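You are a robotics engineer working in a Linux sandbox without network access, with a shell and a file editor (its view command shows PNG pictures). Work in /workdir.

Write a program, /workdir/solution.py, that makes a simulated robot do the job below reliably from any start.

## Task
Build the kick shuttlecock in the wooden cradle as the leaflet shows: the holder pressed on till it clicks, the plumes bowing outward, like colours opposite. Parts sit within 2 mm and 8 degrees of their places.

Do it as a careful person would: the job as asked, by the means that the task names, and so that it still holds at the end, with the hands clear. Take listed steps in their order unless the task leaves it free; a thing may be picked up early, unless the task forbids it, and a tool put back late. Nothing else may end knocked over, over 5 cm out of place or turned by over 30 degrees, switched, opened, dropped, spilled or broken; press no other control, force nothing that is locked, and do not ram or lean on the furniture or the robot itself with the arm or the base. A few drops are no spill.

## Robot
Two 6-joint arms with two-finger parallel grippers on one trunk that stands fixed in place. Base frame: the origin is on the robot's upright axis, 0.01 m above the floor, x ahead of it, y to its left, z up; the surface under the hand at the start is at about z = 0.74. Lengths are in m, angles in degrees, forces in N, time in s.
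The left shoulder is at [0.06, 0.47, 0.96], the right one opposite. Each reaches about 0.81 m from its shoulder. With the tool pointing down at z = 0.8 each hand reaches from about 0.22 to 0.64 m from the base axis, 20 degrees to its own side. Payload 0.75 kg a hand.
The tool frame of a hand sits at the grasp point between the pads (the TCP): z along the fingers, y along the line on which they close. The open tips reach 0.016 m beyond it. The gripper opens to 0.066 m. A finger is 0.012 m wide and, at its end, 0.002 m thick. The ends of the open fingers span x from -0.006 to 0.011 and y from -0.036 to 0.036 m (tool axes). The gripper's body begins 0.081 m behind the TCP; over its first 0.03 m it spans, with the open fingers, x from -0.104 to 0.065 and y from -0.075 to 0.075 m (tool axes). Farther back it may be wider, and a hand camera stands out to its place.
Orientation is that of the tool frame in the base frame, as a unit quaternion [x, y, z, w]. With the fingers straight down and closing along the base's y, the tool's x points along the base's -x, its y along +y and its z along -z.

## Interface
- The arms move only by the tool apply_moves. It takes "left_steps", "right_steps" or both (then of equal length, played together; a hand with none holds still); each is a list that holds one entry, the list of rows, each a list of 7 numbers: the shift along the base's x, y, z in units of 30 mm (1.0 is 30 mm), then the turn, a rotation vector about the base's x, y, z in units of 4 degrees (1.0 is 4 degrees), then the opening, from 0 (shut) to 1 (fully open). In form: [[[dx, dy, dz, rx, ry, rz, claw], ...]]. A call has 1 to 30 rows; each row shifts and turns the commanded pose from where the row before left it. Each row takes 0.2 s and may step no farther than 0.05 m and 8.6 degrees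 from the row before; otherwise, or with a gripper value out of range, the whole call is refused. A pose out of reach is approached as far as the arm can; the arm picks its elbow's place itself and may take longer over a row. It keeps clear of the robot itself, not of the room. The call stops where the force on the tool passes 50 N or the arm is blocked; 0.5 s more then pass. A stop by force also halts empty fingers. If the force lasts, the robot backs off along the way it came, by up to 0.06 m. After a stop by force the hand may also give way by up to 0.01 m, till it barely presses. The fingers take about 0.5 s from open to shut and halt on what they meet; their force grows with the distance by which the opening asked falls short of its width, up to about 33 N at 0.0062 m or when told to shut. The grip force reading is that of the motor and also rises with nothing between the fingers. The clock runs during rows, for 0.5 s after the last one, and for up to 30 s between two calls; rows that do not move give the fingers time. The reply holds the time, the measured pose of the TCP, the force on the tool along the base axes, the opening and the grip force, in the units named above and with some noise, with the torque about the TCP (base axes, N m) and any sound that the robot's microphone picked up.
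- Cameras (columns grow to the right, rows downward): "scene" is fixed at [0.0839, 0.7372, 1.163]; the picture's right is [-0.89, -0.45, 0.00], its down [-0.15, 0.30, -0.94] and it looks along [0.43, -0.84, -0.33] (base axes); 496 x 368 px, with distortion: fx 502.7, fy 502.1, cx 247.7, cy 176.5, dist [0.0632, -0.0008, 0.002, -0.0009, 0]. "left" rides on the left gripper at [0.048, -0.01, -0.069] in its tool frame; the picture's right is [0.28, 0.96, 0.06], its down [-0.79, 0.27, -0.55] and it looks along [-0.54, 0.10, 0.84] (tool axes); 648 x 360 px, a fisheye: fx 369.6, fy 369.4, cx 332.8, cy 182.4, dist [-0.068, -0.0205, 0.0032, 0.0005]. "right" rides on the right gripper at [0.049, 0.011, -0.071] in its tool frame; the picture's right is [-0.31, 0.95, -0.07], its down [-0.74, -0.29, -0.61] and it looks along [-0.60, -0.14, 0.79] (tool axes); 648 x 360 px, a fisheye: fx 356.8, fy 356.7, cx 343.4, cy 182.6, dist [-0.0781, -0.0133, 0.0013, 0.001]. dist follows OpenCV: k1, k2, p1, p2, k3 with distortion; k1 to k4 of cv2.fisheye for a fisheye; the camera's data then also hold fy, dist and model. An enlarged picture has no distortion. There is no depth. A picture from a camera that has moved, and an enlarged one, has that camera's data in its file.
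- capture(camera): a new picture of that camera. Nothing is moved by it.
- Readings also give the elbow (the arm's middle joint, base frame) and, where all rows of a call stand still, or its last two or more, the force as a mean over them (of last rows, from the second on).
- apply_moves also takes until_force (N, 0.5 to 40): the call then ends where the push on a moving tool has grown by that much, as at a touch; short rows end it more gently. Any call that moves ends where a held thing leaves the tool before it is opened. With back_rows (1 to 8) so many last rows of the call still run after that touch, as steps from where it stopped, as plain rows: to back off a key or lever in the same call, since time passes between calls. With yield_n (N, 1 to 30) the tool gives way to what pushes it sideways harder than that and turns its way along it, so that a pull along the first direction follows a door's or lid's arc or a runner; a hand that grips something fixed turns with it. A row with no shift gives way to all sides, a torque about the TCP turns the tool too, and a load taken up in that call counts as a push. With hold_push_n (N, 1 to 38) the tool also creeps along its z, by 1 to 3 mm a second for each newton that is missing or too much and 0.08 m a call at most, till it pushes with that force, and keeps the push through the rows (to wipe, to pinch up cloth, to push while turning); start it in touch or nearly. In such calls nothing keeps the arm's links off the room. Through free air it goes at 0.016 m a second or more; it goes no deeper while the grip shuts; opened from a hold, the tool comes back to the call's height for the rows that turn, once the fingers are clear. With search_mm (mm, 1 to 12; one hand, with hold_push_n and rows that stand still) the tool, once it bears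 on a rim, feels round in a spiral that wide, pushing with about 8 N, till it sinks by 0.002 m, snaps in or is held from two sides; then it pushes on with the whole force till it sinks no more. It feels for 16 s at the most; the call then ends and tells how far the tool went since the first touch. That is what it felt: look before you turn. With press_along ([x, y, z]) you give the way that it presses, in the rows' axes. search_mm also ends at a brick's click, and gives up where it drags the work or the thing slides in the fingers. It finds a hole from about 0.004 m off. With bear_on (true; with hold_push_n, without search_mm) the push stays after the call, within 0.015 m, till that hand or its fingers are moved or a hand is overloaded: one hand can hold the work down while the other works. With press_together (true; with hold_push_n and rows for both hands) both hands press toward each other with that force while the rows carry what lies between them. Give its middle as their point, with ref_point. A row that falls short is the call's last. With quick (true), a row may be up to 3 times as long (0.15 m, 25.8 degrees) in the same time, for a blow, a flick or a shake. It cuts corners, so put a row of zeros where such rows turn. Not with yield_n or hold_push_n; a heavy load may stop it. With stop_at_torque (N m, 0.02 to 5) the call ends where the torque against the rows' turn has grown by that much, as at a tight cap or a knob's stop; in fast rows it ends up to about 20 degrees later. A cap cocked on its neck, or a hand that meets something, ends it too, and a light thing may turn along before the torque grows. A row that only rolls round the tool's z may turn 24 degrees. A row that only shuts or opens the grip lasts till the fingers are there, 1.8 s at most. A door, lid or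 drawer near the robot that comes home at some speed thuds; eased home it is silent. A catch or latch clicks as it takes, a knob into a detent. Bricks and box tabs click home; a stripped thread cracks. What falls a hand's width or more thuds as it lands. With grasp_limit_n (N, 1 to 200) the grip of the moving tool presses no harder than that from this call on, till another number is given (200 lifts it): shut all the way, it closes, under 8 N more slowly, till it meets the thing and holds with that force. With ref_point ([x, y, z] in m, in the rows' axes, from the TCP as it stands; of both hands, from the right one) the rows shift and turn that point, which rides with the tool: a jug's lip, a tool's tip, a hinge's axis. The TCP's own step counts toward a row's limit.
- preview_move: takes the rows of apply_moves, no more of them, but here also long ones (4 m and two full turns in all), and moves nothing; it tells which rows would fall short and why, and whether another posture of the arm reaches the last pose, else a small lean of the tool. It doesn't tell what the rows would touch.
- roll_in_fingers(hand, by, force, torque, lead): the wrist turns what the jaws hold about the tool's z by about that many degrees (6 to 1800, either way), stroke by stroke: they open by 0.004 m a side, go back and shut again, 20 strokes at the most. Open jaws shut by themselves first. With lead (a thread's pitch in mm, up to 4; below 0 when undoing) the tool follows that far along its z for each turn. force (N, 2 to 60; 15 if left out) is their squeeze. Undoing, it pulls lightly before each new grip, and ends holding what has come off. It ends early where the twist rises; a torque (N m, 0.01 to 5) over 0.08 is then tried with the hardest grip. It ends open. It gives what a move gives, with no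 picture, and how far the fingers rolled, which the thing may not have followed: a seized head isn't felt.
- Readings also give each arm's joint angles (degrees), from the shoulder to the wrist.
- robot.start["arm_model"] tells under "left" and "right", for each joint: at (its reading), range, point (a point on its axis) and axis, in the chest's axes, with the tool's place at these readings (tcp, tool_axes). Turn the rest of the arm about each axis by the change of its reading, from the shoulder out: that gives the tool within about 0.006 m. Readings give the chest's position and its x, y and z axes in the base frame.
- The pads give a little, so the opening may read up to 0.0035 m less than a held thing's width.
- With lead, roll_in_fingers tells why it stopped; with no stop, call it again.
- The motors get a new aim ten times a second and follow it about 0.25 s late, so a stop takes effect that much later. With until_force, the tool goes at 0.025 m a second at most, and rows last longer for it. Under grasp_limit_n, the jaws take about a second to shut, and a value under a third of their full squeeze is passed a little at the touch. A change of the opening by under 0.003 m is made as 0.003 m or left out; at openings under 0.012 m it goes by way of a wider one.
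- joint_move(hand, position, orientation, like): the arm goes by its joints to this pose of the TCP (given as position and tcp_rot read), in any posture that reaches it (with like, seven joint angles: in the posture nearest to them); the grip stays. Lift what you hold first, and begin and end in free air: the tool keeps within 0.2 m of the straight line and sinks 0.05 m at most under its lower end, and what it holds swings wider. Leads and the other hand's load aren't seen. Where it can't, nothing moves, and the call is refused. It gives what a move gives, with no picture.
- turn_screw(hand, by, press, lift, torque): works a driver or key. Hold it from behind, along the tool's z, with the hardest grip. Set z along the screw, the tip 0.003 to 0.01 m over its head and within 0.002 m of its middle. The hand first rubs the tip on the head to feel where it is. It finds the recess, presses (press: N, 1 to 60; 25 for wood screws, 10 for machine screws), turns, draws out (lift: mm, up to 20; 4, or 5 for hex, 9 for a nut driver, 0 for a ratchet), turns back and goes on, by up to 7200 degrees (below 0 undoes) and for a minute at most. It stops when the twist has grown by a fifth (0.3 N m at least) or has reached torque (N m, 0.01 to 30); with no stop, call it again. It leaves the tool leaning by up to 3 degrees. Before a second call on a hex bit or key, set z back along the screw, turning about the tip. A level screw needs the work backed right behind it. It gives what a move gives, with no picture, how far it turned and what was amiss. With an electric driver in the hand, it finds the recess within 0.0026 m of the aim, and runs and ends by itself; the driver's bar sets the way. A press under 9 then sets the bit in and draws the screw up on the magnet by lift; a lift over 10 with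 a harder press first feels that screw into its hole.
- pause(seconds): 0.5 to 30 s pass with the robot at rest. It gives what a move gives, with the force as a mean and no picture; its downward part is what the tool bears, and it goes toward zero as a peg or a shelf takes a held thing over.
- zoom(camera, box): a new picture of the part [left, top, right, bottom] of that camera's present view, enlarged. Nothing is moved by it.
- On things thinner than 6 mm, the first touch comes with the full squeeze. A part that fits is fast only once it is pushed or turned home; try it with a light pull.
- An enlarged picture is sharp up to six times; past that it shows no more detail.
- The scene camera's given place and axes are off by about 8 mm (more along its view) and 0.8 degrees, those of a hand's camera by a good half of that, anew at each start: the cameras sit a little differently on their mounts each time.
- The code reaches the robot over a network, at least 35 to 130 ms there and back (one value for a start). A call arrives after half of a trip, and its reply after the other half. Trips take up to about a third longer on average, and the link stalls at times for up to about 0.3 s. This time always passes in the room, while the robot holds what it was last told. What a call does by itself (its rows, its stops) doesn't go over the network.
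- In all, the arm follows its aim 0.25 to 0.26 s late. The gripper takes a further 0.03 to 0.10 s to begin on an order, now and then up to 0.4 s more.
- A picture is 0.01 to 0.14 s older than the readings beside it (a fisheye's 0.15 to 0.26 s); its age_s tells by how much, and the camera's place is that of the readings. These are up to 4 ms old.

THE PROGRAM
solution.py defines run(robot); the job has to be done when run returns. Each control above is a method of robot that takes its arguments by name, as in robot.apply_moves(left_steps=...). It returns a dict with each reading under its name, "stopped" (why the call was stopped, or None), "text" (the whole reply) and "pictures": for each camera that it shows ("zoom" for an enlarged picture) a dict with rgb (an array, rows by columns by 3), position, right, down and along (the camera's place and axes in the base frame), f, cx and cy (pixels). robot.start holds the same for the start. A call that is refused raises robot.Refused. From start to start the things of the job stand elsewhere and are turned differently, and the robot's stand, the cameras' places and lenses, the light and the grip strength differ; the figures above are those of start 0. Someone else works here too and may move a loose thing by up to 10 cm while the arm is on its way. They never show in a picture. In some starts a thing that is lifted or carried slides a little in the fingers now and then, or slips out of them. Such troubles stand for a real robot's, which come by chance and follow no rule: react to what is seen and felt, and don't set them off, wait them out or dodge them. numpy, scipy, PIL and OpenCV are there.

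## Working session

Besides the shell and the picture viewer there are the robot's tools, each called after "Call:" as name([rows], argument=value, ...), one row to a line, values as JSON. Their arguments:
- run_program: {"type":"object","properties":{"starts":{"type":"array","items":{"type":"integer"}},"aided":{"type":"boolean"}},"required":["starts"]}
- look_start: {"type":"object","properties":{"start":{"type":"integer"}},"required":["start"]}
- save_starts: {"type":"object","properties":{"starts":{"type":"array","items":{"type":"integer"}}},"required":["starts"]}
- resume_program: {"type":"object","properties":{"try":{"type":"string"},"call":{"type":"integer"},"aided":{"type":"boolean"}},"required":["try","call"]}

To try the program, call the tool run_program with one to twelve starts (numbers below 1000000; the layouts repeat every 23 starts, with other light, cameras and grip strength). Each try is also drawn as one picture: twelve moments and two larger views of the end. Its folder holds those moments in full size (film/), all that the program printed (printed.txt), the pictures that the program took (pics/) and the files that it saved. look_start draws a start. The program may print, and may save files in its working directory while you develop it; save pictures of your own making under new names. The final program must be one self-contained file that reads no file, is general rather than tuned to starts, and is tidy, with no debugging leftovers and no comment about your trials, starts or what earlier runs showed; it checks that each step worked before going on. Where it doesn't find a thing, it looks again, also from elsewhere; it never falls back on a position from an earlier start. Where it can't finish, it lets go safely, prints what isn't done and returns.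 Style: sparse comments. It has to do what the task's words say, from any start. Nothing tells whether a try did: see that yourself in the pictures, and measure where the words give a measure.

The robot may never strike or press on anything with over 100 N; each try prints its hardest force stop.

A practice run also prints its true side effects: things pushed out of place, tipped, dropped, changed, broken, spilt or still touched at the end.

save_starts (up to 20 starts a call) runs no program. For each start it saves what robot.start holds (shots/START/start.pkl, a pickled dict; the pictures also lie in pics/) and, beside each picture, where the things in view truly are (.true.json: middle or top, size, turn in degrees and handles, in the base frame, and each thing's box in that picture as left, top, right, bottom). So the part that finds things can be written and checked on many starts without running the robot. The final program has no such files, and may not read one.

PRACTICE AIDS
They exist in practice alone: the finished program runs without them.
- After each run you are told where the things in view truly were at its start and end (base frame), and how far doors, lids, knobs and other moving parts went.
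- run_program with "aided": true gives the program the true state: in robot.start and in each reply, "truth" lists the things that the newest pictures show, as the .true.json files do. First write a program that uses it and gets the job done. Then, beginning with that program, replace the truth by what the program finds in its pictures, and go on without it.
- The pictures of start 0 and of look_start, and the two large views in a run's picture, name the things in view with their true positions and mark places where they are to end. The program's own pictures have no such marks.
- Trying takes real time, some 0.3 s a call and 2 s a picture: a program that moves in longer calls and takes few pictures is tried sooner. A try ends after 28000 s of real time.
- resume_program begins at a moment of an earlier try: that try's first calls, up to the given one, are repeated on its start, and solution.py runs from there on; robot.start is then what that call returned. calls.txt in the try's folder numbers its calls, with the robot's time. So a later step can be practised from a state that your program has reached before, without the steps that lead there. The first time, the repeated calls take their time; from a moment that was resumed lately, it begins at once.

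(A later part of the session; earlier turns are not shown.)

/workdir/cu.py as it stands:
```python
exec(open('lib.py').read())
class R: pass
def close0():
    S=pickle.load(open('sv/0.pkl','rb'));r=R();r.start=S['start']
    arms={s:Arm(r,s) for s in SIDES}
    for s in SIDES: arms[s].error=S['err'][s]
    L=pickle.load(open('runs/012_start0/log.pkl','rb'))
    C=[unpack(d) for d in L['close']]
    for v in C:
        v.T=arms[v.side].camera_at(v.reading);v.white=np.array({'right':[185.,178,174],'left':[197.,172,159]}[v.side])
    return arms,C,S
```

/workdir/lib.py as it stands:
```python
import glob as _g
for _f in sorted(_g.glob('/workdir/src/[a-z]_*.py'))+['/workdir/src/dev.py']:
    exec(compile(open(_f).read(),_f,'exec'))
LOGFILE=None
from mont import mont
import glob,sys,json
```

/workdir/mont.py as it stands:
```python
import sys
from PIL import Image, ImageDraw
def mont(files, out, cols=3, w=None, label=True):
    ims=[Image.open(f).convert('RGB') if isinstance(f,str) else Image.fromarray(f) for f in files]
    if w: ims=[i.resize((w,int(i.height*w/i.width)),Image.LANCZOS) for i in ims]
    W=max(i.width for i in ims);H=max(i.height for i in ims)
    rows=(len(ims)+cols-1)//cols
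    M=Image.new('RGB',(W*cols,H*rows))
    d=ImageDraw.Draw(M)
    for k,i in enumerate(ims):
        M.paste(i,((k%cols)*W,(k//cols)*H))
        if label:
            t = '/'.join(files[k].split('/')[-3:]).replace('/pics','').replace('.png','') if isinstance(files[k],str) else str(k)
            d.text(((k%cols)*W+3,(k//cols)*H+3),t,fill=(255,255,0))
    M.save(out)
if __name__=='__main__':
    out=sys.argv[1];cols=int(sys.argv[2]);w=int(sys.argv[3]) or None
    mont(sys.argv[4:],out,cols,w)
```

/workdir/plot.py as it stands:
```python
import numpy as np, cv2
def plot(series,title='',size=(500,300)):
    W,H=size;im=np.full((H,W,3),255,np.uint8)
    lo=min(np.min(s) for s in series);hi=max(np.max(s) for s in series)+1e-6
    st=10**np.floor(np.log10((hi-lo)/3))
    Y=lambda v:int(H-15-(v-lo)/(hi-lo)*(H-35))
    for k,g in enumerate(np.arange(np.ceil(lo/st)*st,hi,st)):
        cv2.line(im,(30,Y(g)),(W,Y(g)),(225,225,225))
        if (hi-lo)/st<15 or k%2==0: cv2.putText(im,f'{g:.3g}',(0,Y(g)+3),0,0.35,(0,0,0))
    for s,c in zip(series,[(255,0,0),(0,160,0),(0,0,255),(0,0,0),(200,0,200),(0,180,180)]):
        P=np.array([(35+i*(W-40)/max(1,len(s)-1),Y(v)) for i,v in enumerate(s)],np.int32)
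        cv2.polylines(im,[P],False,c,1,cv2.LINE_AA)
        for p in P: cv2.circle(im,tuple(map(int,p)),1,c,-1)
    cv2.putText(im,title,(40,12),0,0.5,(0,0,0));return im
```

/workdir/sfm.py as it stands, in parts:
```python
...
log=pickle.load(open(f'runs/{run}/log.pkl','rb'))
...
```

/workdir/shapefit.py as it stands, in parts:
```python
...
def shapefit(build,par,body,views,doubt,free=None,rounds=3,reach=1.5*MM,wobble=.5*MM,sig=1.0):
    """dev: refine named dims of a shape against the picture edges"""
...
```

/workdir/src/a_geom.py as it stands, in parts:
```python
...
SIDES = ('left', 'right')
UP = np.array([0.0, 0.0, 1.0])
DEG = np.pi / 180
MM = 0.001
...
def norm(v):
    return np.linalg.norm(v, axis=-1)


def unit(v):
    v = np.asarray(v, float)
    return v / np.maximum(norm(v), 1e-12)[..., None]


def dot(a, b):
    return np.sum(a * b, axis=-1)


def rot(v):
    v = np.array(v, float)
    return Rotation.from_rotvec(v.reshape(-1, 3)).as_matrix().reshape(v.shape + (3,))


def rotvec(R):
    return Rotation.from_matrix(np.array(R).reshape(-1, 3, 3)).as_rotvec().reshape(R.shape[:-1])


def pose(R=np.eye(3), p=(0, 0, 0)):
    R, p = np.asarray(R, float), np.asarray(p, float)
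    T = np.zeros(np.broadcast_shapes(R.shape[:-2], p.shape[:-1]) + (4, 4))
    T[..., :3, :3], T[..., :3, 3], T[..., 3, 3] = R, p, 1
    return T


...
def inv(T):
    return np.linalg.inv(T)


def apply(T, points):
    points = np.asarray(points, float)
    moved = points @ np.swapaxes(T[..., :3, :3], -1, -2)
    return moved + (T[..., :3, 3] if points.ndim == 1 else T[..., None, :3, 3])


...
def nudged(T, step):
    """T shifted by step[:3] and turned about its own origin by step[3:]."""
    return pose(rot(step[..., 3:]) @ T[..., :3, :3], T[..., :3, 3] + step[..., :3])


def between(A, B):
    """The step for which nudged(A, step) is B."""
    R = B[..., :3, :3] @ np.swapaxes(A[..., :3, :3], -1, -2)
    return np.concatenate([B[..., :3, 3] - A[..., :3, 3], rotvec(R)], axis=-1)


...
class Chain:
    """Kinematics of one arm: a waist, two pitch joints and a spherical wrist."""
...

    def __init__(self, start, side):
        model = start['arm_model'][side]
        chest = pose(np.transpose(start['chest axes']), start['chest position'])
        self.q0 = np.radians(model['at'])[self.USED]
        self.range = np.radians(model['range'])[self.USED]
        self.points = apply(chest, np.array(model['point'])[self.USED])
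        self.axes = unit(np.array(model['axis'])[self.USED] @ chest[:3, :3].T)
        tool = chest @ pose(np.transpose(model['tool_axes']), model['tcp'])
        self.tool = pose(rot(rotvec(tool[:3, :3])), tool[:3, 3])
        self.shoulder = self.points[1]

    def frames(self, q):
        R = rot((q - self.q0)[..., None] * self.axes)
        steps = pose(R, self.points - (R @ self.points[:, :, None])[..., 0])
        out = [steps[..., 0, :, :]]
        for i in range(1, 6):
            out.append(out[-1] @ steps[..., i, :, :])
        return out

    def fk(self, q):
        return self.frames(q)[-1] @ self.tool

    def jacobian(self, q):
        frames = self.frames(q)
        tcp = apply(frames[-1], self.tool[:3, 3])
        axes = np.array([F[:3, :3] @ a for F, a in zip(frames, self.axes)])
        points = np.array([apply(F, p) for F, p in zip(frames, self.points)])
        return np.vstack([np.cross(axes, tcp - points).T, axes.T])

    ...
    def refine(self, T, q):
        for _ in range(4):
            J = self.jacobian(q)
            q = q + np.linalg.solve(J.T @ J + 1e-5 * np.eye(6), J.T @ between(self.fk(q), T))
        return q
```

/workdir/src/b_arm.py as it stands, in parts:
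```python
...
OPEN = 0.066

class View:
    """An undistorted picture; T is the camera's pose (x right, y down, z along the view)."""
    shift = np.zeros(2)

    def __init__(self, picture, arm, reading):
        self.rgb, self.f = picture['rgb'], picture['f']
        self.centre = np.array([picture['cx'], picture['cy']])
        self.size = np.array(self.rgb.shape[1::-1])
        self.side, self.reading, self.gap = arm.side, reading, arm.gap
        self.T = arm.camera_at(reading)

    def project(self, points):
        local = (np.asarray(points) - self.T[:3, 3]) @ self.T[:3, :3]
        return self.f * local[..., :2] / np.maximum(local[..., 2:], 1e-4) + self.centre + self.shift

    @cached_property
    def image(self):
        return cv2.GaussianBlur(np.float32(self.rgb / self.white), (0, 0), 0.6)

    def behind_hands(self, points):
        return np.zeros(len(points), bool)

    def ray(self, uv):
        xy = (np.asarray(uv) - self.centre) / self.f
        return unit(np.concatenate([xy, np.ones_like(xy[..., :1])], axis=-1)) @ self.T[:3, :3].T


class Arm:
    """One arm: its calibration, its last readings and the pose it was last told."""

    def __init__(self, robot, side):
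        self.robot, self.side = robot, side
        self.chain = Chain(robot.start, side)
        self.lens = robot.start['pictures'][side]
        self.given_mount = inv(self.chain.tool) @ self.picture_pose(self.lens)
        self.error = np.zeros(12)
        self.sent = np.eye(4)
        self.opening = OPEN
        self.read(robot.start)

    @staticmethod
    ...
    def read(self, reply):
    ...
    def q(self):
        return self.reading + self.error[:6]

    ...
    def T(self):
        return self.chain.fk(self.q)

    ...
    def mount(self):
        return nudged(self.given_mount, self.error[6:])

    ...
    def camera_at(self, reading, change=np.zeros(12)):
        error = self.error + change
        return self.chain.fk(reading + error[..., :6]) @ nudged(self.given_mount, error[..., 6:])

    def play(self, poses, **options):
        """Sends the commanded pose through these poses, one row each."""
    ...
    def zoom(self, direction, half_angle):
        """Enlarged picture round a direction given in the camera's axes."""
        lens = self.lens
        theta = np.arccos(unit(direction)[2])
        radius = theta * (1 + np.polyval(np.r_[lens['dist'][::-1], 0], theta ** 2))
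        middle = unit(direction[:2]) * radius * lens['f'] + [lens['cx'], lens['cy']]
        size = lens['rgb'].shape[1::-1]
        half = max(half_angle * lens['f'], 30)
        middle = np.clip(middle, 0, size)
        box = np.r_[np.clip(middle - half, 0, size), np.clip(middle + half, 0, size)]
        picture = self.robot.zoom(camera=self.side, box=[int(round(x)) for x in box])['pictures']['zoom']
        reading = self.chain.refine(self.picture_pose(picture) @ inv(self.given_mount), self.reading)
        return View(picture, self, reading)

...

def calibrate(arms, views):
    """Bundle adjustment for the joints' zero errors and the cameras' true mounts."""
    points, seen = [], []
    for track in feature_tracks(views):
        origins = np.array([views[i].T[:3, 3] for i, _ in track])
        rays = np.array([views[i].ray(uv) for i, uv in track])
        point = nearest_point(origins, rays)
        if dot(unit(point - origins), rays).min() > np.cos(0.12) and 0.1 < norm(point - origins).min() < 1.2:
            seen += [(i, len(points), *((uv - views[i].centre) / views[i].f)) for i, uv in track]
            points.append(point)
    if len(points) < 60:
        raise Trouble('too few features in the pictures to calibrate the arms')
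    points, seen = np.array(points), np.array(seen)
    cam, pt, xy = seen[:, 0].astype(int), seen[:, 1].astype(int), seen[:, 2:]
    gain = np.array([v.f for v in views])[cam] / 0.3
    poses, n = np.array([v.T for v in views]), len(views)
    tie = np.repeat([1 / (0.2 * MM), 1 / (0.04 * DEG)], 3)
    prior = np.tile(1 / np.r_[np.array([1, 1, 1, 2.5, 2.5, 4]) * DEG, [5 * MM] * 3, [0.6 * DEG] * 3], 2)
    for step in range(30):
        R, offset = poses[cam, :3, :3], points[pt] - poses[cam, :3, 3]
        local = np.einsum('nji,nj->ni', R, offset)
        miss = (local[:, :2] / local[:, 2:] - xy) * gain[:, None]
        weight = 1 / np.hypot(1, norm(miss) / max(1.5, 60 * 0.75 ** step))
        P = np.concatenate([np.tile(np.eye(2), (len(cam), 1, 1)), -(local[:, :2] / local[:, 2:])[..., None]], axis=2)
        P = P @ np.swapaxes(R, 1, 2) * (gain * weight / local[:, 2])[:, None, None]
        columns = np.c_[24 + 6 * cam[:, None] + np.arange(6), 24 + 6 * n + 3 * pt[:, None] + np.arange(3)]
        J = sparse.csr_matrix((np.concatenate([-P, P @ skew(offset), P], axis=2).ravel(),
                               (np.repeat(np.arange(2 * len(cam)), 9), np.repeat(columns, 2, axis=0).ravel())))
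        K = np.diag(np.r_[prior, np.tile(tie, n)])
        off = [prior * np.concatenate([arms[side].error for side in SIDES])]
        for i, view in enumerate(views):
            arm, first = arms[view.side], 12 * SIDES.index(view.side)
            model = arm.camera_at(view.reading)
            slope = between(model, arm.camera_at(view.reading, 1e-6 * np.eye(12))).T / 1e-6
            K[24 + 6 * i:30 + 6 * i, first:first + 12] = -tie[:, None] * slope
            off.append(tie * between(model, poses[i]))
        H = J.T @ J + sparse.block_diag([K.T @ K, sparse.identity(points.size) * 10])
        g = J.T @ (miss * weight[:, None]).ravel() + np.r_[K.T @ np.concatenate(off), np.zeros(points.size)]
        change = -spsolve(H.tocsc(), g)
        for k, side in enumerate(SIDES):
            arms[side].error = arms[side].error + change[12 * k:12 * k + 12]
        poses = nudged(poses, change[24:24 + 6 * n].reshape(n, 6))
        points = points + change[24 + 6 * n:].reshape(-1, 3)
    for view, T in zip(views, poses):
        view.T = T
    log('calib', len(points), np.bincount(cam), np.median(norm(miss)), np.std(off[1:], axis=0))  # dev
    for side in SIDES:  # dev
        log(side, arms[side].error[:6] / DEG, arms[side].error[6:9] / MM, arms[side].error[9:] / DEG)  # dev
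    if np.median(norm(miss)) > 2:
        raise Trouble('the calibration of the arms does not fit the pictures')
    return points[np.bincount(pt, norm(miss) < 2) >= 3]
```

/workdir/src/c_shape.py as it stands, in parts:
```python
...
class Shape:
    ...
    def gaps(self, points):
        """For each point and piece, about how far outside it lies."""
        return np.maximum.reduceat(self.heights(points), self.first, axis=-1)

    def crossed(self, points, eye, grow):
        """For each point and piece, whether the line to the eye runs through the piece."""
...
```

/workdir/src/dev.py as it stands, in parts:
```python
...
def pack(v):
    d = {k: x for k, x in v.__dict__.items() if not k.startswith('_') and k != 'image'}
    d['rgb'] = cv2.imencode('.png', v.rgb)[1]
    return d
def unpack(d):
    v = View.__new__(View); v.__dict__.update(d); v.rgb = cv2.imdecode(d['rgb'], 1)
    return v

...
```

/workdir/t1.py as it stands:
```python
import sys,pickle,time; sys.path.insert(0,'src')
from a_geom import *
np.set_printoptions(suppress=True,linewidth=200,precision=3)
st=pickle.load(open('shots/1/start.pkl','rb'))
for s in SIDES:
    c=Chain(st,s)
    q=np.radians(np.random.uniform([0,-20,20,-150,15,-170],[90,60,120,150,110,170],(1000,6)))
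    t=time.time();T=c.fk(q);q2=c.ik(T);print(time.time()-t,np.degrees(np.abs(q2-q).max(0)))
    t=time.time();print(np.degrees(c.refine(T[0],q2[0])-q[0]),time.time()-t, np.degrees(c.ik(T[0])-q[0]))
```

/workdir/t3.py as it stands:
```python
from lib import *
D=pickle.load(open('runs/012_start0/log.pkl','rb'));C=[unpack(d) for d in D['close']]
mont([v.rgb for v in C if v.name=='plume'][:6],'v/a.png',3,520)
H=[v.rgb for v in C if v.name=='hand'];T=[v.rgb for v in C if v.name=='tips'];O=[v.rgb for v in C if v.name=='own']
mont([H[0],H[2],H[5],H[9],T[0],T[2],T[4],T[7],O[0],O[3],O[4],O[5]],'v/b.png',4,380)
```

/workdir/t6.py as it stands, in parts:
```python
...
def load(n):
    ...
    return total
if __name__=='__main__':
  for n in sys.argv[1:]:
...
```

```bash
cd /workdir && cat > t9.py <<'E'
exec(open('t6.py').read().split("if __name__")[0])
src=open('src/b_arm.py').read();src=src[src.index('def calibrate'):]
src=src.replace("1 / (0.2 * MM), 1 / (0.04 * DEG)","1 / (2 * MM), 1 / (0.3 * DEG)").replace("    for view, T in zip(views, poses):","    global KEEP; KEEP=dict(J=J,r=(miss * weight[:, None]).ravel(),poses=poses,xy=xy,gain=gain*weight,cam=cam,points=points)\n    for view, T in zip(views, poses):")
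exec(src)
class R: pass
for n in sys.argv[1:]:
    L,V=load(n);r=R();r.start=L['start'];arms={s:Arm(r,s) for s in SIDES}
    for s in SIDES: arms[s].error=L['err'][s]
    LOGFILE='/dev/null';calibrate(arms,V)
    pickle.dump({**KEEP,'reading':np.array([v.reading for v in V]),'side':[v.side for v in V],'err':{s:arms[s].error for s in SIDES},'start':L['start']},open(f'sv/ba{n}.pkl','wb'))
E
export OMP_NUM_THREADS=1; time (python t9.py 0 1 2 3 4 5 6 7 8 9 &  python t9.py 10 12 13 14 15 16 17 18 19; wait)
cat > t10.py <<'E'
exec(open('lib.py').read())
from scipy.sparse.linalg import splu
class R: pass
DATA=[]
for n in [0,1,2,3,4,5,6,7,8,9,10,12,13,14,15,16,17,18,19]:
    B=pickle.load(open(f'sv/ba{n}.pkl','rb'));r=R();r.start=B['start'];arms={s:Arm(r,s) for s in SIDES}
    for s in SIDES: arms[s].error=B['err'][s]
    N=24;J=B['J'][:,24:];sd=np.array(B['side'])[B['cam']]
    xy,g=B['xy'],B['gain'][:,None]
    I=np.array([(f*g*(sd==s)[:,None]).ravel() for f in (xy,xy*dot(xy,xy)[:,None],xy*0+[1,0],xy*0+[0,1]) for s in SIDES]).T
    Jc=sparse.hstack([J[:,:144],sparse.csr_matrix(I)]).tocsr();Jp=J[:,144:]
    lu=splu((Jp.T@Jp+sparse.identity(Jp.shape[1])*1e-3).tocsc());X=(Jp.T@Jc).toarray()
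    S=(Jc.T@Jc).toarray()-X.T@lu.solve(X);b=-(Jc.T@B['r']-X.T@lu.solve(Jp.T@B['r']))
    cols={};off=np.zeros(152)
    def add(name,s,k,i,v): cols.setdefault(name,{}).setdefault((s,k),np.zeros(152))[6*i:6*i+6]=v
    prev={}
    for i in range(N):
        s=B['side'][i];a=arms[s];q=B['reading'][i];M=a.camera_at(q)
        sl=between(M,a.camera_at(q,1e-6*np.eye(12)))/1e-6
        off[6*i:6*i+6]=between(B['poses'][i],M)-a.error@sl
        F=a.chain.frames(q);P=np.array([apply(f,p) for f,p in zip(F,a.chain.points)]+[a.chain.fk(q)[:3,3]]);A=np.array([f[:3,:3]@x for f,x in zip(F,a.chain.axes)])
        com=[(1,.8,(P[1]+2*P[2])/3),(2,.7,(P[2]+P[4])/2),(5,.7,apply(a.chain.fk(q),[-.01,0,-.11]))]
        tau=np.array([sum(m*9.8*A[j]@np.cross(c-P[j],-UP) for l,m,c in com if l>=j) for j in range(6)])
        dq=np.sign(q-prev.get(s,q));prev[s]=q
        for j in range(6):
            add('off',s,j,i,sl[j]*DEG*[1,1,1,2.5,2.5,4][j]);add('gain',s,j,i,sl[j]*q[j]*.01);add('sag',s,j,i,sl[j]*tau[j]*DEG*.1*[1,1,1,3,3,3][j]);add('lash',s,j,i,sl[j]*dq[j]*.1*DEG);add('glash',s,j,i,sl[j]*np.tanh(tau[j]*20)*.1*DEG)
            for h in (1,2):
                add(f'sin{h}',s,j,i,sl[j]*np.sin(h*q[j])*.1*DEG);add(f'sin{h}',s,j+6,i,sl[j]*np.cos(h*q[j])*.1*DEG)
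            for k,e in enumerate(np.eye(3)):
                e=F[j][:3,:3]@e;add('linkT',s,3*j+k,i,np.r_[e,0,0,0]*MM);add('linkR',s,3*j+k,i,np.r_[np.cross(e,M[:3,3]-P[j+1]),e]*DEG*.1)
        for k,e in enumerate(np.eye(3)):
            add('mT',s,k,i,sl[6+k]*5*MM);add('mR',s,k,i,sl[9+k]*.6*DEG);add('baseT',s,k,i,np.r_[e,0,0,0]*MM);add('baseR',s,k,i,np.r_[np.cross(e,M[:3,3]-P[0]),e]*DEG*.1)
            add('nT',i,k,i,np.r_[e,0,0,0]*.1*MM);add('nR',i,k,i,np.r_[0,0,0,e]*.01*DEG)
        for j in range(6): add('nQ',i,j,i,sl[j]*.01*DEG)
    C={k:np.array(list(v.values())).T for k,v in cols.items()}
    E=np.eye(152);C['f']=E[:,144:146]*.001;C['k1']=E[:,146:148]*.001;C['pp']=E[:,148:]*.001
    DATA.append((n,S*1.5,b*1.5,off,{k:c@c.T for k,c in C.items()},C))
def nll(sig,per=False):
    out=[]
    for n,S,b,off,K,C in DATA:
        P=sum(K[k]*s*s for k,s in sig.items());r=b-S@off;A=np.eye(152)+S@P
        out.append(.5*np.linalg.slogdet(A)[1]-.5*r@P@np.linalg.solve(A,r)-b@off+.5*off@S@off)
    return np.array(out) if per else sum(out)
if __name__=='__main__':
    sig=dict(off=1,mT=1,mR=1,nT=2,nR=4);base=nll(sig)
    for k in DATA[0][4]:
        if k not in sig: print(k,[round(nll({**sig,k:s})-base) for s in (.3,1,3,10)])
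    for k in DATA[0][4]: sig.setdefault(k,.5)
    for it in range(5):
        for k in sig: sig[k]=min((nll({**sig,k:sig[k]*f}),sig[k]*f) for f in ((.3,.6,1,1.7,3) if it<3 else (.5,.8,1,1.25)))[1]
    print(round(nll(sig)-base),{k:round(s,2) for k,s in sig.items()})
E
time python t10.py
```

```text
gain [-149, 76, 321, 594]
sag [-139, -123, -14, 184]
lash [-36, 160, 401, 674]
glash [-103, -54, 61, 218]
sin1 [-168, -245, -97, 323]
sin2 [-280, -230, 127, 649]
linkT [-591, -637, -420, 12]
linkR [-158, -303, -277, 47]
baseT [-300, -585, -616, -578]
baseR [-319, -717, -776, -722]
nQ [-13, -122, -508, -611]
f [-40, -154, -188, -155]
k1 [-5, 9, 45, 90]
pp [-26, -27, 36, 125]
-1628 {'off': 0.75, 'mT': 0.8, 'mR': 0.45, 'nT': 4.25, 'nR': 5.1, 'gain': 0.0, 'sag': 0.0, 'lash': 0.0, 'glash': 0.08, 'sin1': 0.0, 'sin2': 0.02, 'linkT': 0.11, 'linkR': 0.29, 'baseT': 2.04, 'baseR': 2.55, 'nQ': 0.0, 'f': 1.12, 'k1': 0.0, 'pp': 0.4}
real	1m56.792s
user	3m35.274s
sys	0m7.389s

real	0m7.403s
user	0m7.349s
sys	0m0.040s
```

```bash
cd /workdir && cat > t11.py <<'E'
exec(open('t10.py').read().split("if __name__")[0])
sig={'off': 0.75, 'mT': 0.8, 'mR': 0.45, 'nT': 4.25, 'nR': 5.1,'baseT': 2.04, 'baseR': 2.55,'f':1.1}
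X=[]
for n,S,b,off,K,C in DATA:
    P=sum(K[k]*s*s for k,s in sig.items());al=np.linalg.solve(np.eye(152)+S@P,b-S@off)
    x=((K['nT']*sig['nT']**2+K['nR']*sig['nR']**2)@al)[:144].reshape(24,6)/np.repeat([MM,DEG],3);X.append(x)
    print(n,x.std(0),'f',(K['f']*1.2@al)[144:146]*1000,'max',np.abs(x[:,:3]).max().round(1),np.abs(x[:,:3]).max(1).argmax())
X=np.array(X);print(np.c_[X.mean(0),X.std(0)])
E
python t11.py
```

```text
0 [0.26 0.27 0.26 0.03 0.04 0.04] f [1.62 0.08] max 0.8 23
1 [0.24 0.22 0.24 0.03 0.02 0.04] f [1.45 1.8 ] max 0.7 10
2 [0.29 0.26 0.34 0.04 0.06 0.03] f [0.86 0.19] max 0.8 5
3 [0.26 0.23 0.25 0.03 0.03 0.02] f [-0.14  0.36] max 0.7 2
4 [0.23 0.21 0.25 0.03 0.03 0.03] f [1.31 0.75] max 0.6 15
5 [0.29 0.25 0.28 0.04 0.03 0.04] f [ 0.35 -0.14] max 0.6 13
6 [0.31 0.26 0.27 0.05 0.03 0.05] f [1.21 0.57] max 0.9 2
7 [0.31 0.17 0.23 0.03 0.03 0.04] f [1.34 0.08] max 0.7 2
8 [0.26 0.28 0.2  0.04 0.03 0.04] f [0.79 0.95] max 0.7 17
9 [0.24 0.25 0.21 0.04 0.03 0.08] f [ 0.35 -0.11] max 0.5 12
10 [0.28 0.27 0.34 0.03 0.03 0.04] f [ 0.1  -0.79] max 1.0 18
12 [0.17 0.16 0.2  0.04 0.03 0.05] f [1.1  0.39] max 0.5 10
13 [0.23 0.23 0.22 0.03 0.02 0.03] f [1.08 0.7 ] max 0.5 4
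14 [0.78 0.76 0.65 0.08 0.06 0.08] f [ 1.26 -1.25] max 3.1 6
15 [0.26 0.25 0.22 0.03 0.04 0.03] f [0.77 0.08] max 0.6 2
16 [0.18 0.18 0.21 0.04 0.02 0.03] f [0.54 0.85] max 0.5 21
17 [0.22 0.26 0.22 0.03 0.04 0.03] f [ 0.05 -0.5 ] max 0.7 15
18 [0.26 0.23 0.23 0.03 0.02 0.04] f [0.62 1.98] max 0.6 2
19 [0.26 0.19 0.25 0.03 0.02 0.03] f [1.25 0.72] max 0.7 0
[[ 0.   -0.11  0.02  0.01 -0.   -0.    0.29  0.15  0.24  0.03  0.05  0.04]
 [-0.09  0.05 -0.06  0.02  0.    0.01  0.24  0.16  0.28  0.03  0.06  0.03]
 [-0.17 -0.18  0.04 -0.03 -0.02  0.01  0.32  0.34  0.21  0.06  0.03  0.07]
 [ 0.06  0.06 -0.09 -0.   -0.01 -0.01  0.19  0.22  0.26  0.02  0.03  0.03]
 [-0.02 -0.01  0.13 -0.    0.02  0.01  0.23  0.25  0.22  0.02  0.03  0.04]
 [ 0.17  0.12 -0.02  0.02 -0.02  0.02  0.31  0.17  0.27  0.05  0.04  0.06]
 [-0.13 -0.11  0.1  -0.    0.01  0.    0.75  0.53  0.51  0.04  0.02  0.05]
 [ 0.02 -0.06 -0.11 -0.   -0.    0.    0.21  0.17  0.28  0.02  0.02  0.05]
 [ 0.01  0.03  0.08  0.02  0.   -0.02  0.23  0.26  0.19  0.04  0.02  0.03]
 [ 0.22  0.09 -0.13 -0.02  0.01 -0.02  0.29  0.65  0.26  0.03  0.02  0.04]
 [-0.09  0.05  0.03 -0.01  0.01 -0.    0.22  0.25  0.27  0.04  0.02  0.05]
 [ 0.03  0.07  0.02 -0.   -0.    0.02  0.21  0.22  0.17  0.03  0.03  0.03]
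 [ 0.02 -0.03  0.01 -0.01 -0.    0.01  0.21  0.26  0.31  0.03  0.02  0.06]
 [ 0.04  0.04  0.02 -0.02 -0.02 -0.01  0.23  0.21  0.28  0.04  0.03  0.02]
 [-0.08 -0.05  0.03  0.01  0.    0.01  0.31  0.21  0.28  0.03  0.03  0.04]
 [-0.06 -0.01 -0.04 -0.01  0.01 -0.    0.26  0.23  0.35  0.03  0.03  0.03]
 [-0.01  0.05  0.01 -0.01  0.02  0.02  0.27  0.12  0.21  0.03  0.03  0.03]
 [ 0.04 -0.07 -0.12  0.01 -0.01 -0.02  0.37  0.29  0.23  0.06  0.05  0.04]
 [ 0.03 -0.01 -0.02 -0.01  0.    0.02  0.27  0.29  0.34  0.02  0.03  0.04]
 [-0.03  0.05 -0.07  0.01 -0.01 -0.01  0.22  0.14  0.3   0.03  0.03  0.02]
 [ 0.02  0.07  0.13  0.01 -0.01 -0.02  0.21  0.17  0.19  0.04  0.03  0.03]
 [ 0.14  0.11 -0.18  0.    0.01  0.01  0.25  0.19  0.22  0.04  0.03  0.02]
 [-0.01  0.12  0.12  0.01  0.01  0.02  0.19  0.19  0.17  0.02  0.02  0.04]
 [-0.1  -0.26  0.1   0.01  0.   -0.02  0.26  0.21  0.26  0.03  0.02  0.04]]
```

```bash
cd /workdir
for r in 009 010 011; do echo == $r; sed -n '/^def run/,$p' runs/${r}_start0/solution.py | cut -c1-220; done; cat t2.py
```

```text
== 009
def run(robot):
    st=robot.start; side='right'
    c=Chain(st,side); qc=c.q0.copy(); log=[]
    def play(path):
        nonlocal qc
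        P=c.fk(np.array([qc]+list(path)));d=between(P[:-1],P[1:])
        rows=np.c_[d[:,:3]/0.03,d[:,3:]/DEG/4,np.ones(len(d))].tolist()
        for i in range(0,len(rows),30):
            r=robot.apply_moves(**{side+'_steps':[rows[i:i+30]]})
            if r['stopped']: print(r['stopped'])
        qc=np.array(path[-1])
        T=pose(Rotation.from_quat(r[side+'_tcp_rot']).as_matrix(),r[side+'_position'])
        q=c.refine(T,np.radians(r[side+'_joint angles'])[c.USED])
        log.append((np.array(path),q,r))
        return T,q
    def line(a,b,n): return [a+(b-a)*k/n for k in range(1,n+1)]
    T0=pose(p=[0.48,-0.06,0.83])@turn('z',45*DEG)@turn('y',(180-25)*DEG)
    q0=c.refine(T0,c.ik(T0));print(q0/DEG)
    play(line(qc,q0,15))
    rng=np.random.default_rng(0)
    W=np.radians([.45,.5,-.7,.3,.3,.3])
    def A(q,n,k=2.5):
        b=q+k*W*np.array([1,-1,1,1,-1,1]);return [b,b]+line(b,q,n)+[q]
    def B(q,a0,a1,n,rep=1):
        return [q+W*(-1)**k*(a0+(a1-a0)*k/(n-1)) for k in range(n) for _ in range(rep)]+[q,q]
    for name,f in dict(A20=lambda q:A(q,20),B1=lambda q:B(q,2,0.5,28),B2=lambda q:B(q,1.8,0.5,14,2),B3=lambda q:B(q,1.5,0.7,28)).items():
        E=[];Q=[]
        for i in range(10):
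            T=shifted(T0,rng.uniform(-2,2,3)*MM);q=c.refine(T,q0)
            Tm,qm=play(f(q))
            E.append(between(T,Tm)[:3]/MM);Q.append((qm-q)/DEG)
        print(name,np.mean(E,0),np.std(E,0),np.mean(Q,0),np.std(Q,0))
    for j in range(6):
        o=[];base=qc.copy()
        for x in np.r_[np.arange(1,13),12-np.arange(1,25)]*0.1:
            q=base.copy();q[j]+=x*DEG
            Tm,qm=play([q]);o.append((qm-base)[j]/DEG)
        print(j,np.array(o))
        play(B(q0,2,0.5,28))
    pickle.dump(log,open('log.pkl','wb'))
== 010
def run(robot):
    st=robot.start; side='right'
    c=Chain(st,side); log=[]; cmd=np.zeros(6)
    def play(d,tag):
        nonlocal cmd
        d=np.array(d,float)
        if d.shape[1]==3: d=np.c_[d*MM,0*d]
        rows=np.c_[d[:,:3]/0.03,d[:,3:]/DEG/4,np.ones(len(d))].tolist()
        r=robot.apply_moves(**{side+'_steps':[rows]})
        if r['stopped']: print(r['stopped'])
        cmd=cmd+d.sum(0)
        log.append((tag,cmd.copy(),r))
    T0=pose(p=[0.48,-0.06,0.83])@turn('z',45*DEG)@turn('y',(180-25)*DEG)
    play([between(c.tool,T0)/15]*15,'go')
    t=unit([-1,1,0]);rr=unit([1,1,0])
    for name,ax in (('tan',t),('z',-UP),('rad',rr)):
        play([ax*2]*6,name)
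        for i in range(40): play([ax*0.15],name)
        for i in range(40): play([-ax*0.4],name)
    for i in range(8):
        play([t*0.14]*29+[-t*0.14*29],'round1')
    for i in range(8):
        play([t*0.06]*29+[-t*0.06*29],'round2')
    for i in range(8):
        play([t*20,0*t]+[-t*1]*20+[0*t],'round3')
    for i in range(40): play([[0,0,0,0.1*DEG,0,0]],'rx')
    pickle.dump(log,open('log.pkl','wb'))
== 011
def run(robot):
    st=robot.start; side='right'
    c=Chain(st,side); log=[]; cmd=np.zeros(6)
    def play(d,tag):
        nonlocal cmd
        d=np.array(d,float)
        if d.shape[1]==3: d=np.c_[d*MM,0*d]
        rows=np.c_[d[:,:3]/0.03,d[:,3:]/DEG/4,np.ones(len(d))].tolist()
        r=robot.apply_moves(**{side+'_steps':[rows]})
        if r['stopped']: print(r['stopped'])
        cmd=cmd+d.sum(0)
        log.append((tag,cmd.copy(),r))
    T0=pose(p=[0.48,-0.06,0.83])@turn('z',45*DEG)@turn('y',(180-25)*DEG)
    play([between(c.tool,T0)/15]*15,'go')
    t=unit([-1,1,0]);rr=unit([1,1,0])
    t=np.array([-1.,1,0]);z=T0[:3,2]
    play([t*2]*6,'x')
    for i in range(15): play([0*t],'zero')
    for i in range(20): play([-t,t],'w1')
    for i in range(30): play([-2*t,2.1*t],'w2ramp')
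    for i in range(30): play([0.1*t]+[0*t]*4,'wait')
    for i in range(30): play([np.r_[0.1*t*MM,z*1*DEG],np.r_[0,0,0,-z*1*DEG]],'roll')
    for i in range(30): play([0.1*t],'plain')
    play([-2*t],'x')
    for i in range(30): play([(2+0.1*i)*t,-(2+0.1*i)*t],'pulse')
    play([-UP*3]*8,'x')
    for i in range(30): play([-UP*0.2],'z')
    for i in range(30): play([UP*2,-UP*2.2],'zw')
    pickle.dump(log,open('log.pkl','wb'))
import sys,pickle,glob; sys.path.insert(0,'src')
from a_geom import *
from plot import plot; from mont import mont
from scipy.optimize import least_squares
st=pickle.load(open('shots/0/start.pkl','rb'));c=Chain(st,'right')
log=pickle.load(open(sorted(glob.glob('runs/*/log.pkl'))[-1],'rb'))
def est(r):
    T=pose(Rotation.from_quat(r['right_tcp_rot']).as_matrix(),r['right_position']);q0=np.radians(r['right_joint angles'])[c.USED]
    def f(q):
        F=c.frames(q);e=between(F[-1]@c.tool,T)
        return np.r_[e[:3]/3e-5,e[3:]/6e-4,(q-q0)/5e-4,(apply(F[1],c.points[2])-r['right_elbow'])/3e-5]
    return least_squares(f,q0,method='lm').x
dq=np.radians([-0.86,-0.24,-0.12,1.81,-0.92,-0.7])
Ts=c.fk(c.q0+dq)
ims=[]

B=np.array([unit([1,1,0]),unit([-1,1,0]),UP])
for tag in ('zero','w1','w2ramp','wait','roll','plain','pulse','z','zw'):
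    L=[e for e in log if e[0]==tag]
    P=np.array([e[2]['right_position'] for e in L])@B.T/MM;P-=P[0]
    C=np.array([e[1][:3] for e in L])@B.T/MM;C-=C[0]
    Q=np.array([est(e[2]) for e in L]);Q-=Q[0]
    ims.append(plot(list(P.T)+[C.sum(1),Q[:,0]*590,Q[:,3]*120],tag+' rad/tan/z/cmd/j1/j4'))
mont(ims,'v/a.png',3,label=False)
```

```bash
cd /workdir && sed -i "s#sorted(glob.glob('runs/\*/log.pkl'))\[-1\]#'runs/011_start0/log.pkl'#" t2.py && python t2.py
```

```text
(no output)
```

View /workdir/v/a.png

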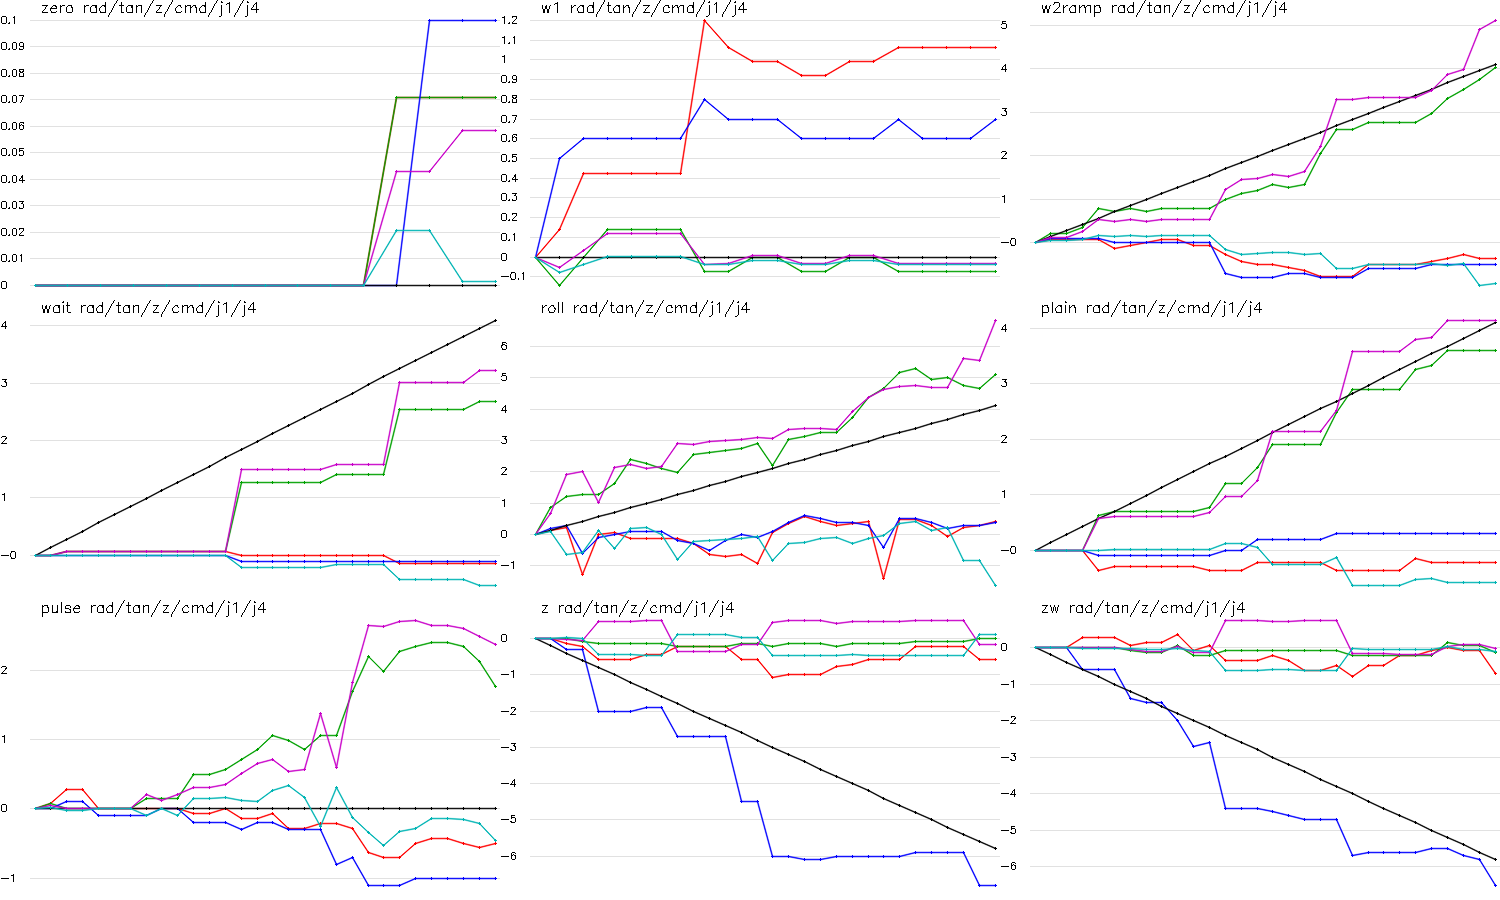

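```bash
cd /workdir && rm -f src/kin0.py an?.py sfm.py t1.py t3.py && python - <<'E'
s=open('src/a_geom.py').read()
s=s.replace('''    def __init__(self, start, side):
        model = start['arm_model'][side]
        chest = pose(np.transpose(start['chest axes']), start['chest position'])
        self.q0 = np.radians(model['at'])[self.USED]
''','''    def __init__(self, start, side, zero_error=np.zeros(6), base_error=np.zeros(6)):
        model = start['arm_model'][side]
        chest = pose(np.transpose(start['chest axes']), start['chest position'])
        base = pose(p=model['point'][0])
        chest = chest @ nudged(base, base_error) @ inv(base)
        self.q0 = np.radians(model['at'])[self.USED] - zero_error
''')
open('src/a_geom.py','w').write(s)
s=open('src/b_arm.py').read()
a=s.index('class View:');b=s.index('    def play(')
s=s[:a]+'''class View:
    """An undistorted picture; T is the camera's pose (x right, y down, z along the view)."""

    def __init__(self, picture, arm, q):
        self.rgb, self.f = picture['rgb'], picture['f']
        self.centre = np.array([picture['cx'], picture['cy']])
        self.size = np.array(self.rgb.shape[1::-1])
        self.shift = np.zeros(2)
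        self.side = arm.side
        self.joints = {arm.side: q, arm.other.side: arm.other.q}
        self.gaps = {a.side: a.gap for a in (arm, arm.other)}
        self.locate(arm)

    def locate(self, arm):
        self.tools = {a.side: a.chain.fk(self.joints[a.side]) for a in (arm, arm.other)}
        self.T, self.white = self.tools[arm.side] @ arm.mount, arm.white

    @cached_property
    def image(self):
        return cv2.GaussianBlur(np.float32(self.rgb / self.white), (0, 0), 0.6)

    def project(self, points):
        local = (np.asarray(points) - self.T[:3, 3]) @ self.T[:3, :3]
        return self.f * local[..., :2] / np.maximum(local[..., 2:], 1e-4) + self.centre + self.shift

    def ray(self, uv):
        xy = (np.asarray(uv) - self.centre) / self.f
        return unit(np.concatenate([xy, np.ones_like(xy[..., :1])], axis=-1)) @ self.T[:3, :3].T

    def behind_hands(self, points):
        hidden = np.zeros(len(points), bool)
        for side, T in self.tools.items():
            hidden |= hand_shape(self.gaps[side]).crossed(apply(inv(T), points), apply(inv(T), self.T[:3, 3]), 0.6 * MM).any(1)
        return hidden


class Arm:
    """One arm: its calibration, its last readings and the pose it was last told."""

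    def __init__(self, robot, side):
        self.robot, self.side, self.other = robot, side, None
        self.nominal = Chain(robot.start, side)
        self.lens = robot.start['pictures'][side]
        self.given_mount = inv(self.nominal.tool) @ self.picture_pose(self.lens)
        self.correct(np.zeros(18))
        self.white = np.full(3, 210.0)
        self.sent = np.eye(4)
        self.opening = OPEN
        self.read(robot.start)

    def correct(self, error):
        """Sets the errors of the joints' zeros, of the arm's base and of the camera's mount."""
        self.error = error
        self.chain = Chain(self.robot.start, self.side, error[:6], error[6:12])
        self.mount = nudged(self.given_mount, error[12:])

    @staticmethod
    def picture_pose(picture):
        axes = np.transpose([picture['right'], picture['down'], picture['along']])
        return pose(rot(rotvec(axes)), picture['position'])

    def read(self, reply):
        T = pose(Rotation.from_quat(reply[self.side + '_tcp_rot']).as_matrix(), reply[self.side + '_position'])
        q = np.radians(reply[self.side + '_joint angles'])[Chain.USED]
        weight = np.repeat([20.0, 1.0], 3)
        J = self.nominal.jacobian(q) * weight[:, None]
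        self.q = q + np.linalg.solve(J.T @ J + np.eye(6), J.T @ (weight * between(self.nominal.fk(q), T)))
        self.gap = reply[self.side + '_finger_gap']
        self.force = np.array(reply[self.side + '_contact_force'])

    @property
    def T(self):
        return self.chain.fk(self.q)

    @property
    def command(self):
        first = self.chain.fk(self.nominal.q0)
        return pose(self.sent[:3, :3] @ first[:3, :3], first[:3, 3] + self.sent[:3, 3])

'''+s[b:]
s=s.replace('''        reading = self.chain.refine(self.picture_pose(picture) @ inv(self.given_mount), self.reading)
        return View(picture, self, reading)''','''        return View(picture, self, self.nominal.refine(self.picture_pose(picture) @ inv(self.given_mount), self.q))''')
a=s.index("    tie = np.repeat");b=s.index("    for step in range(30)")
s=s[:a]+'''    tie = np.tile(np.repeat([1 / (0.35 * MM), 1 / (0.045 * DEG)], 3), n)
    prior = np.tile(1 / np.repeat([0.8 * DEG, 2.5 * DEG, 3 * MM, 0.25 * DEG, 4 * MM, 0.4 * DEG], 3), 2)
'''+s[b:]
s=s.replace("np.c_[24 + 6 * cam[:, None] + np.arange(6), 24 + 6 * n","np.c_[36 + 6 * cam[:, None] + np.arange(6), 36 + 6 * n")
a=s.index("        K = np.diag(");b=s.index("    if np.median(norm(miss)) > 2")
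s=s[:a]+'''        model, slope = camera_poses(arms, views)
        K = np.diag(np.r_[prior, tie])
        K[36:, :36] = -tie[:, None] * slope
        off = np.r_[prior * np.ravel([arm.error for arm in arms]), tie * between(model, poses).ravel()]
        H = J.T @ J + sparse.block_diag([K.T @ K, sparse.identity(points.size) * 10])
        change = -spsolve(H.tocsc(), J.T @ (miss * weight[:, None]).ravel() + np.r_[K.T @ off, np.zeros(points.size)])
        for arm, part in zip(arms, change[:36].reshape(2, 18)):
            arm.correct(arm.error + part)
        poses = nudged(poses, change[36:36 + 6 * n].reshape(n, 6))
        points = points + change[36 + 6 * n:].reshape(-1, 3)
    for arm in arms:
        own = [v for v in views if v.side == arm.side]
        pixels = np.concatenate([cv2.blur(v.rgb, (4, 4))[::4, ::4].reshape(-1, 3) for v in own]).astype(float)
        paleness = pixels[:, :2].mean(1) + pixels.min(1)
        arm.white = np.median(pixels[paleness >= np.percentile(paleness, 96)], axis=0)
        for view in own:
            view.locate(arm)
        log(arm.side, arm.error / np.repeat([DEG, DEG, MM, DEG, MM, DEG], 3), arm.white)  # dev
    log('calib', len(points), np.median(norm(miss)), off[36:].reshape(-1, 6).std(0))  # dev
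    for view, T in zip(views, poses):
        view.T = T
'''+s[b:]
s=s.replace('''def calibrate(arms, views):
    """Bundle adjustment for the joints' zero errors and the cameras' true mounts."""''','''def camera_poses(arms, views):
    """Where the arms' models put the views, and how that changes with the arms' errors."""
    model, slope = np.zeros((len(views), 4, 4)), np.zeros((len(views), 6, 2, 18))
    for k, arm in enumerate(arms):
        own = [i for i, v in enumerate(views) if v.side == arm.side]
        q, error = np.array([views[i].joints[arm.side] for i in own]), arm.error
        model[own] = arm.chain.fk(q) @ arm.mount
        for j, step in enumerate(1e-6 * np.eye(18)):
            arm.correct(error + step)
            slope[own, :, k, j] = between(model[own], arm.chain.fk(q) @ arm.mount) / 1e-6
        arm.correct(error)
    return model, slope.reshape(-1, 36)


def calibrate(arms, views):
    """Bundle adjustment for the arms' errors; gives the points of the room that it used."""''')
open('src/b_arm.py','w').write(s)
E
cat > cu.py <<'E'
exec(open('lib.py').read())
class R: pass
def mkarms(start):
    r=R();r.start=start;arms=[Arm(r,s) for s in SIDES];arms[0].other,arms[1].other=arms[1],arms[0];return arms
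def load(n):
    L=pickle.load(open(f'sv/c{n}.pkl','rb'));arms=mkarms(L['start'])
    for a in arms: a.correct(L['err'][a.side]);a.white=L['white'][a.side]
    return L,arms,[unpack(d) for d in L['views']]
def upgrade(v,arms):
    v.shift=np.zeros(2);v.joints={s:np.radians([0,-10,90,0,90,0]) for s in SIDES};v.joints[v.side]=v.reading;v.gaps={s:OPEN for s in SIDES};v.locate(arms[SIDES.index(v.side)])
def close0():
    S,arms,_=load(0)
    C=[unpack(d) for d in pickle.load(open('runs/012_start0/log.pkl','rb'))['close']]
    for v in C: upgrade(v,arms)
    for i in range(15,45):
        v=C[i];v.joints['right']=C[i//3*3+2].reading;v.gaps['right']=v.toolgap;v.locate(arms[SIDES.index(v.side)])
    return arms,C,S
E
cat > t9.py <<'E'
exec(open('cu.py').read())
np.set_printoptions(precision=1)
for n in sys.argv[1:]:
    L=pickle.load(open(f'sv/{n}.pkl','rb'));arms=mkarms(L['start']);V=[unpack(d) for d in L['views']]
    for v in V: upgrade(v,arms)
    LOGFILE=None if n in('0','14') else '/dev/null'
    pts=calibrate(arms,V)
    pickle.dump(dict(views=[pack(v) for v in V],pts=pts,err={a.side:a.error for a in arms},white={a.side:a.white for a in arms},start=L['start']),open(f'sv/c{n}.pkl','wb'))
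E
export OMP_NUM_THREADS=1; (python t9.py 0 1 2 3 4 5 6 7 8 9 &  python t9.py 10 12 13 14 15 16 17 18 19; wait); rm sv/ba*
cat > t7.py <<'E'
exec(open('cu.py').read())
arms,C,S=close0()
print([round(v.toolgap*1000,1) for v in C[15::3]])
# pictures warped onto planes of the tool frame, 10 mm grid
def plane(v,ax,off,lo,hi,k):
    a=np.arange(lo[0],hi[0],1/k);z=np.arange(lo[1],hi[1],1/k);A,Z=np.meshgrid(a,z)
    P=np.dstack([A,A*0+off,Z] if ax=='x' else [A*0+off,A,Z])*MM
    im=cv2.remap(v.rgb,np.float32(v.project(apply(v.tools['right'],P))),None,cv2.INTER_CUBIC);im=np.uint8(255*(im/255)**.55)
    st=10 if k>3 else 20
    for g in range(-300,300,st):
        x=int((g-lo[0])*k);y=int((g-lo[1])*k)
        if 0<=x<im.shape[1]: im[::3,x]=(0,255,255) if g else (255,255,0);cv2.putText(im,str(g),(x+2,im.shape[0]-4),0,.35,(255,255,0))
        if 0<=y<im.shape[0]: im[y,::3]=(0,255,255) if g else (255,255,0);cv2.putText(im,str(g),(2,y-2),0,.35,(255,255,0))
    print(v.name,apply(inv(v.tools['right']),v.T[:3,3])/MM)
    return im
mont([plane(C[15],'x',0,(-130,-240),(130,20),2.3),plane(C[21],'y',0,(-130,-240),(130,20),2.3),plane(C[42],'y',0,(-130,-240),(130,20),2.3),plane(C[37],'x',0,(-50,-75),(50,25),6),plane(C[43],'y',2,(-50,-75),(50,25),6),plane(C[25],'y',2,(-50,-75),(50,25),6)],'v/a.png',3)
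E
python t7.py
```

```text
left [-1.2  0.3 -0.1  2.6  1.5  1.1  1.4  1.3  1.3 -0.2 -0.3  0.1  2.8  0.1 -7.5  0.3  0.  -0. ] [238. 239. 221.]
right [ 0.5 -0.4 -0.  -0.2 -1.4  0.6 -1.4 -1.3 -1.3  0.1  0.3  0.1 -3.   0.3  6.7  0.1 -0.2  0. ] [212. 223. 212.]
calib 419 0.6824930429865936 [0.6 0.5 0.6 1.2 0.8 0.8]
left [ 0.2  0.2 -0.4 -0.2 -2.2  0.9 -0.7  1.3 -0.1 -0.1  0.1 -0.  -3.5  4.5  2.  -0.2 -0.2 -0.1] [197. 172. 159.]
right [-0.7  0.4 -0.4  1.8 -1.  -0.6  0.7 -1.3  0.1  0.1 -0.1 -0.1 -5.5  2.1  4.  -0.5 -0.9 -0. ] [185. 178. 174.]
calib 488 0.6625921160384162 [0.4 0.5 0.5 0.6 0.7 0.7]
[66.0, 66.0, 66.0, 30.0, 6.0, 0.0, 0.0, 0.0, 0.0, 0.0]
hand [  -9.18  249.3  -106.16]
hand [-252.83   -7.79 -103.8 ]
hand [ 248.11    7.46 -105.75]
tips [  -7.72  251.51 -105.  ]
tips [ 248.11    7.46 -105.75]
tips [-252.37   -6.74 -102.24]
```

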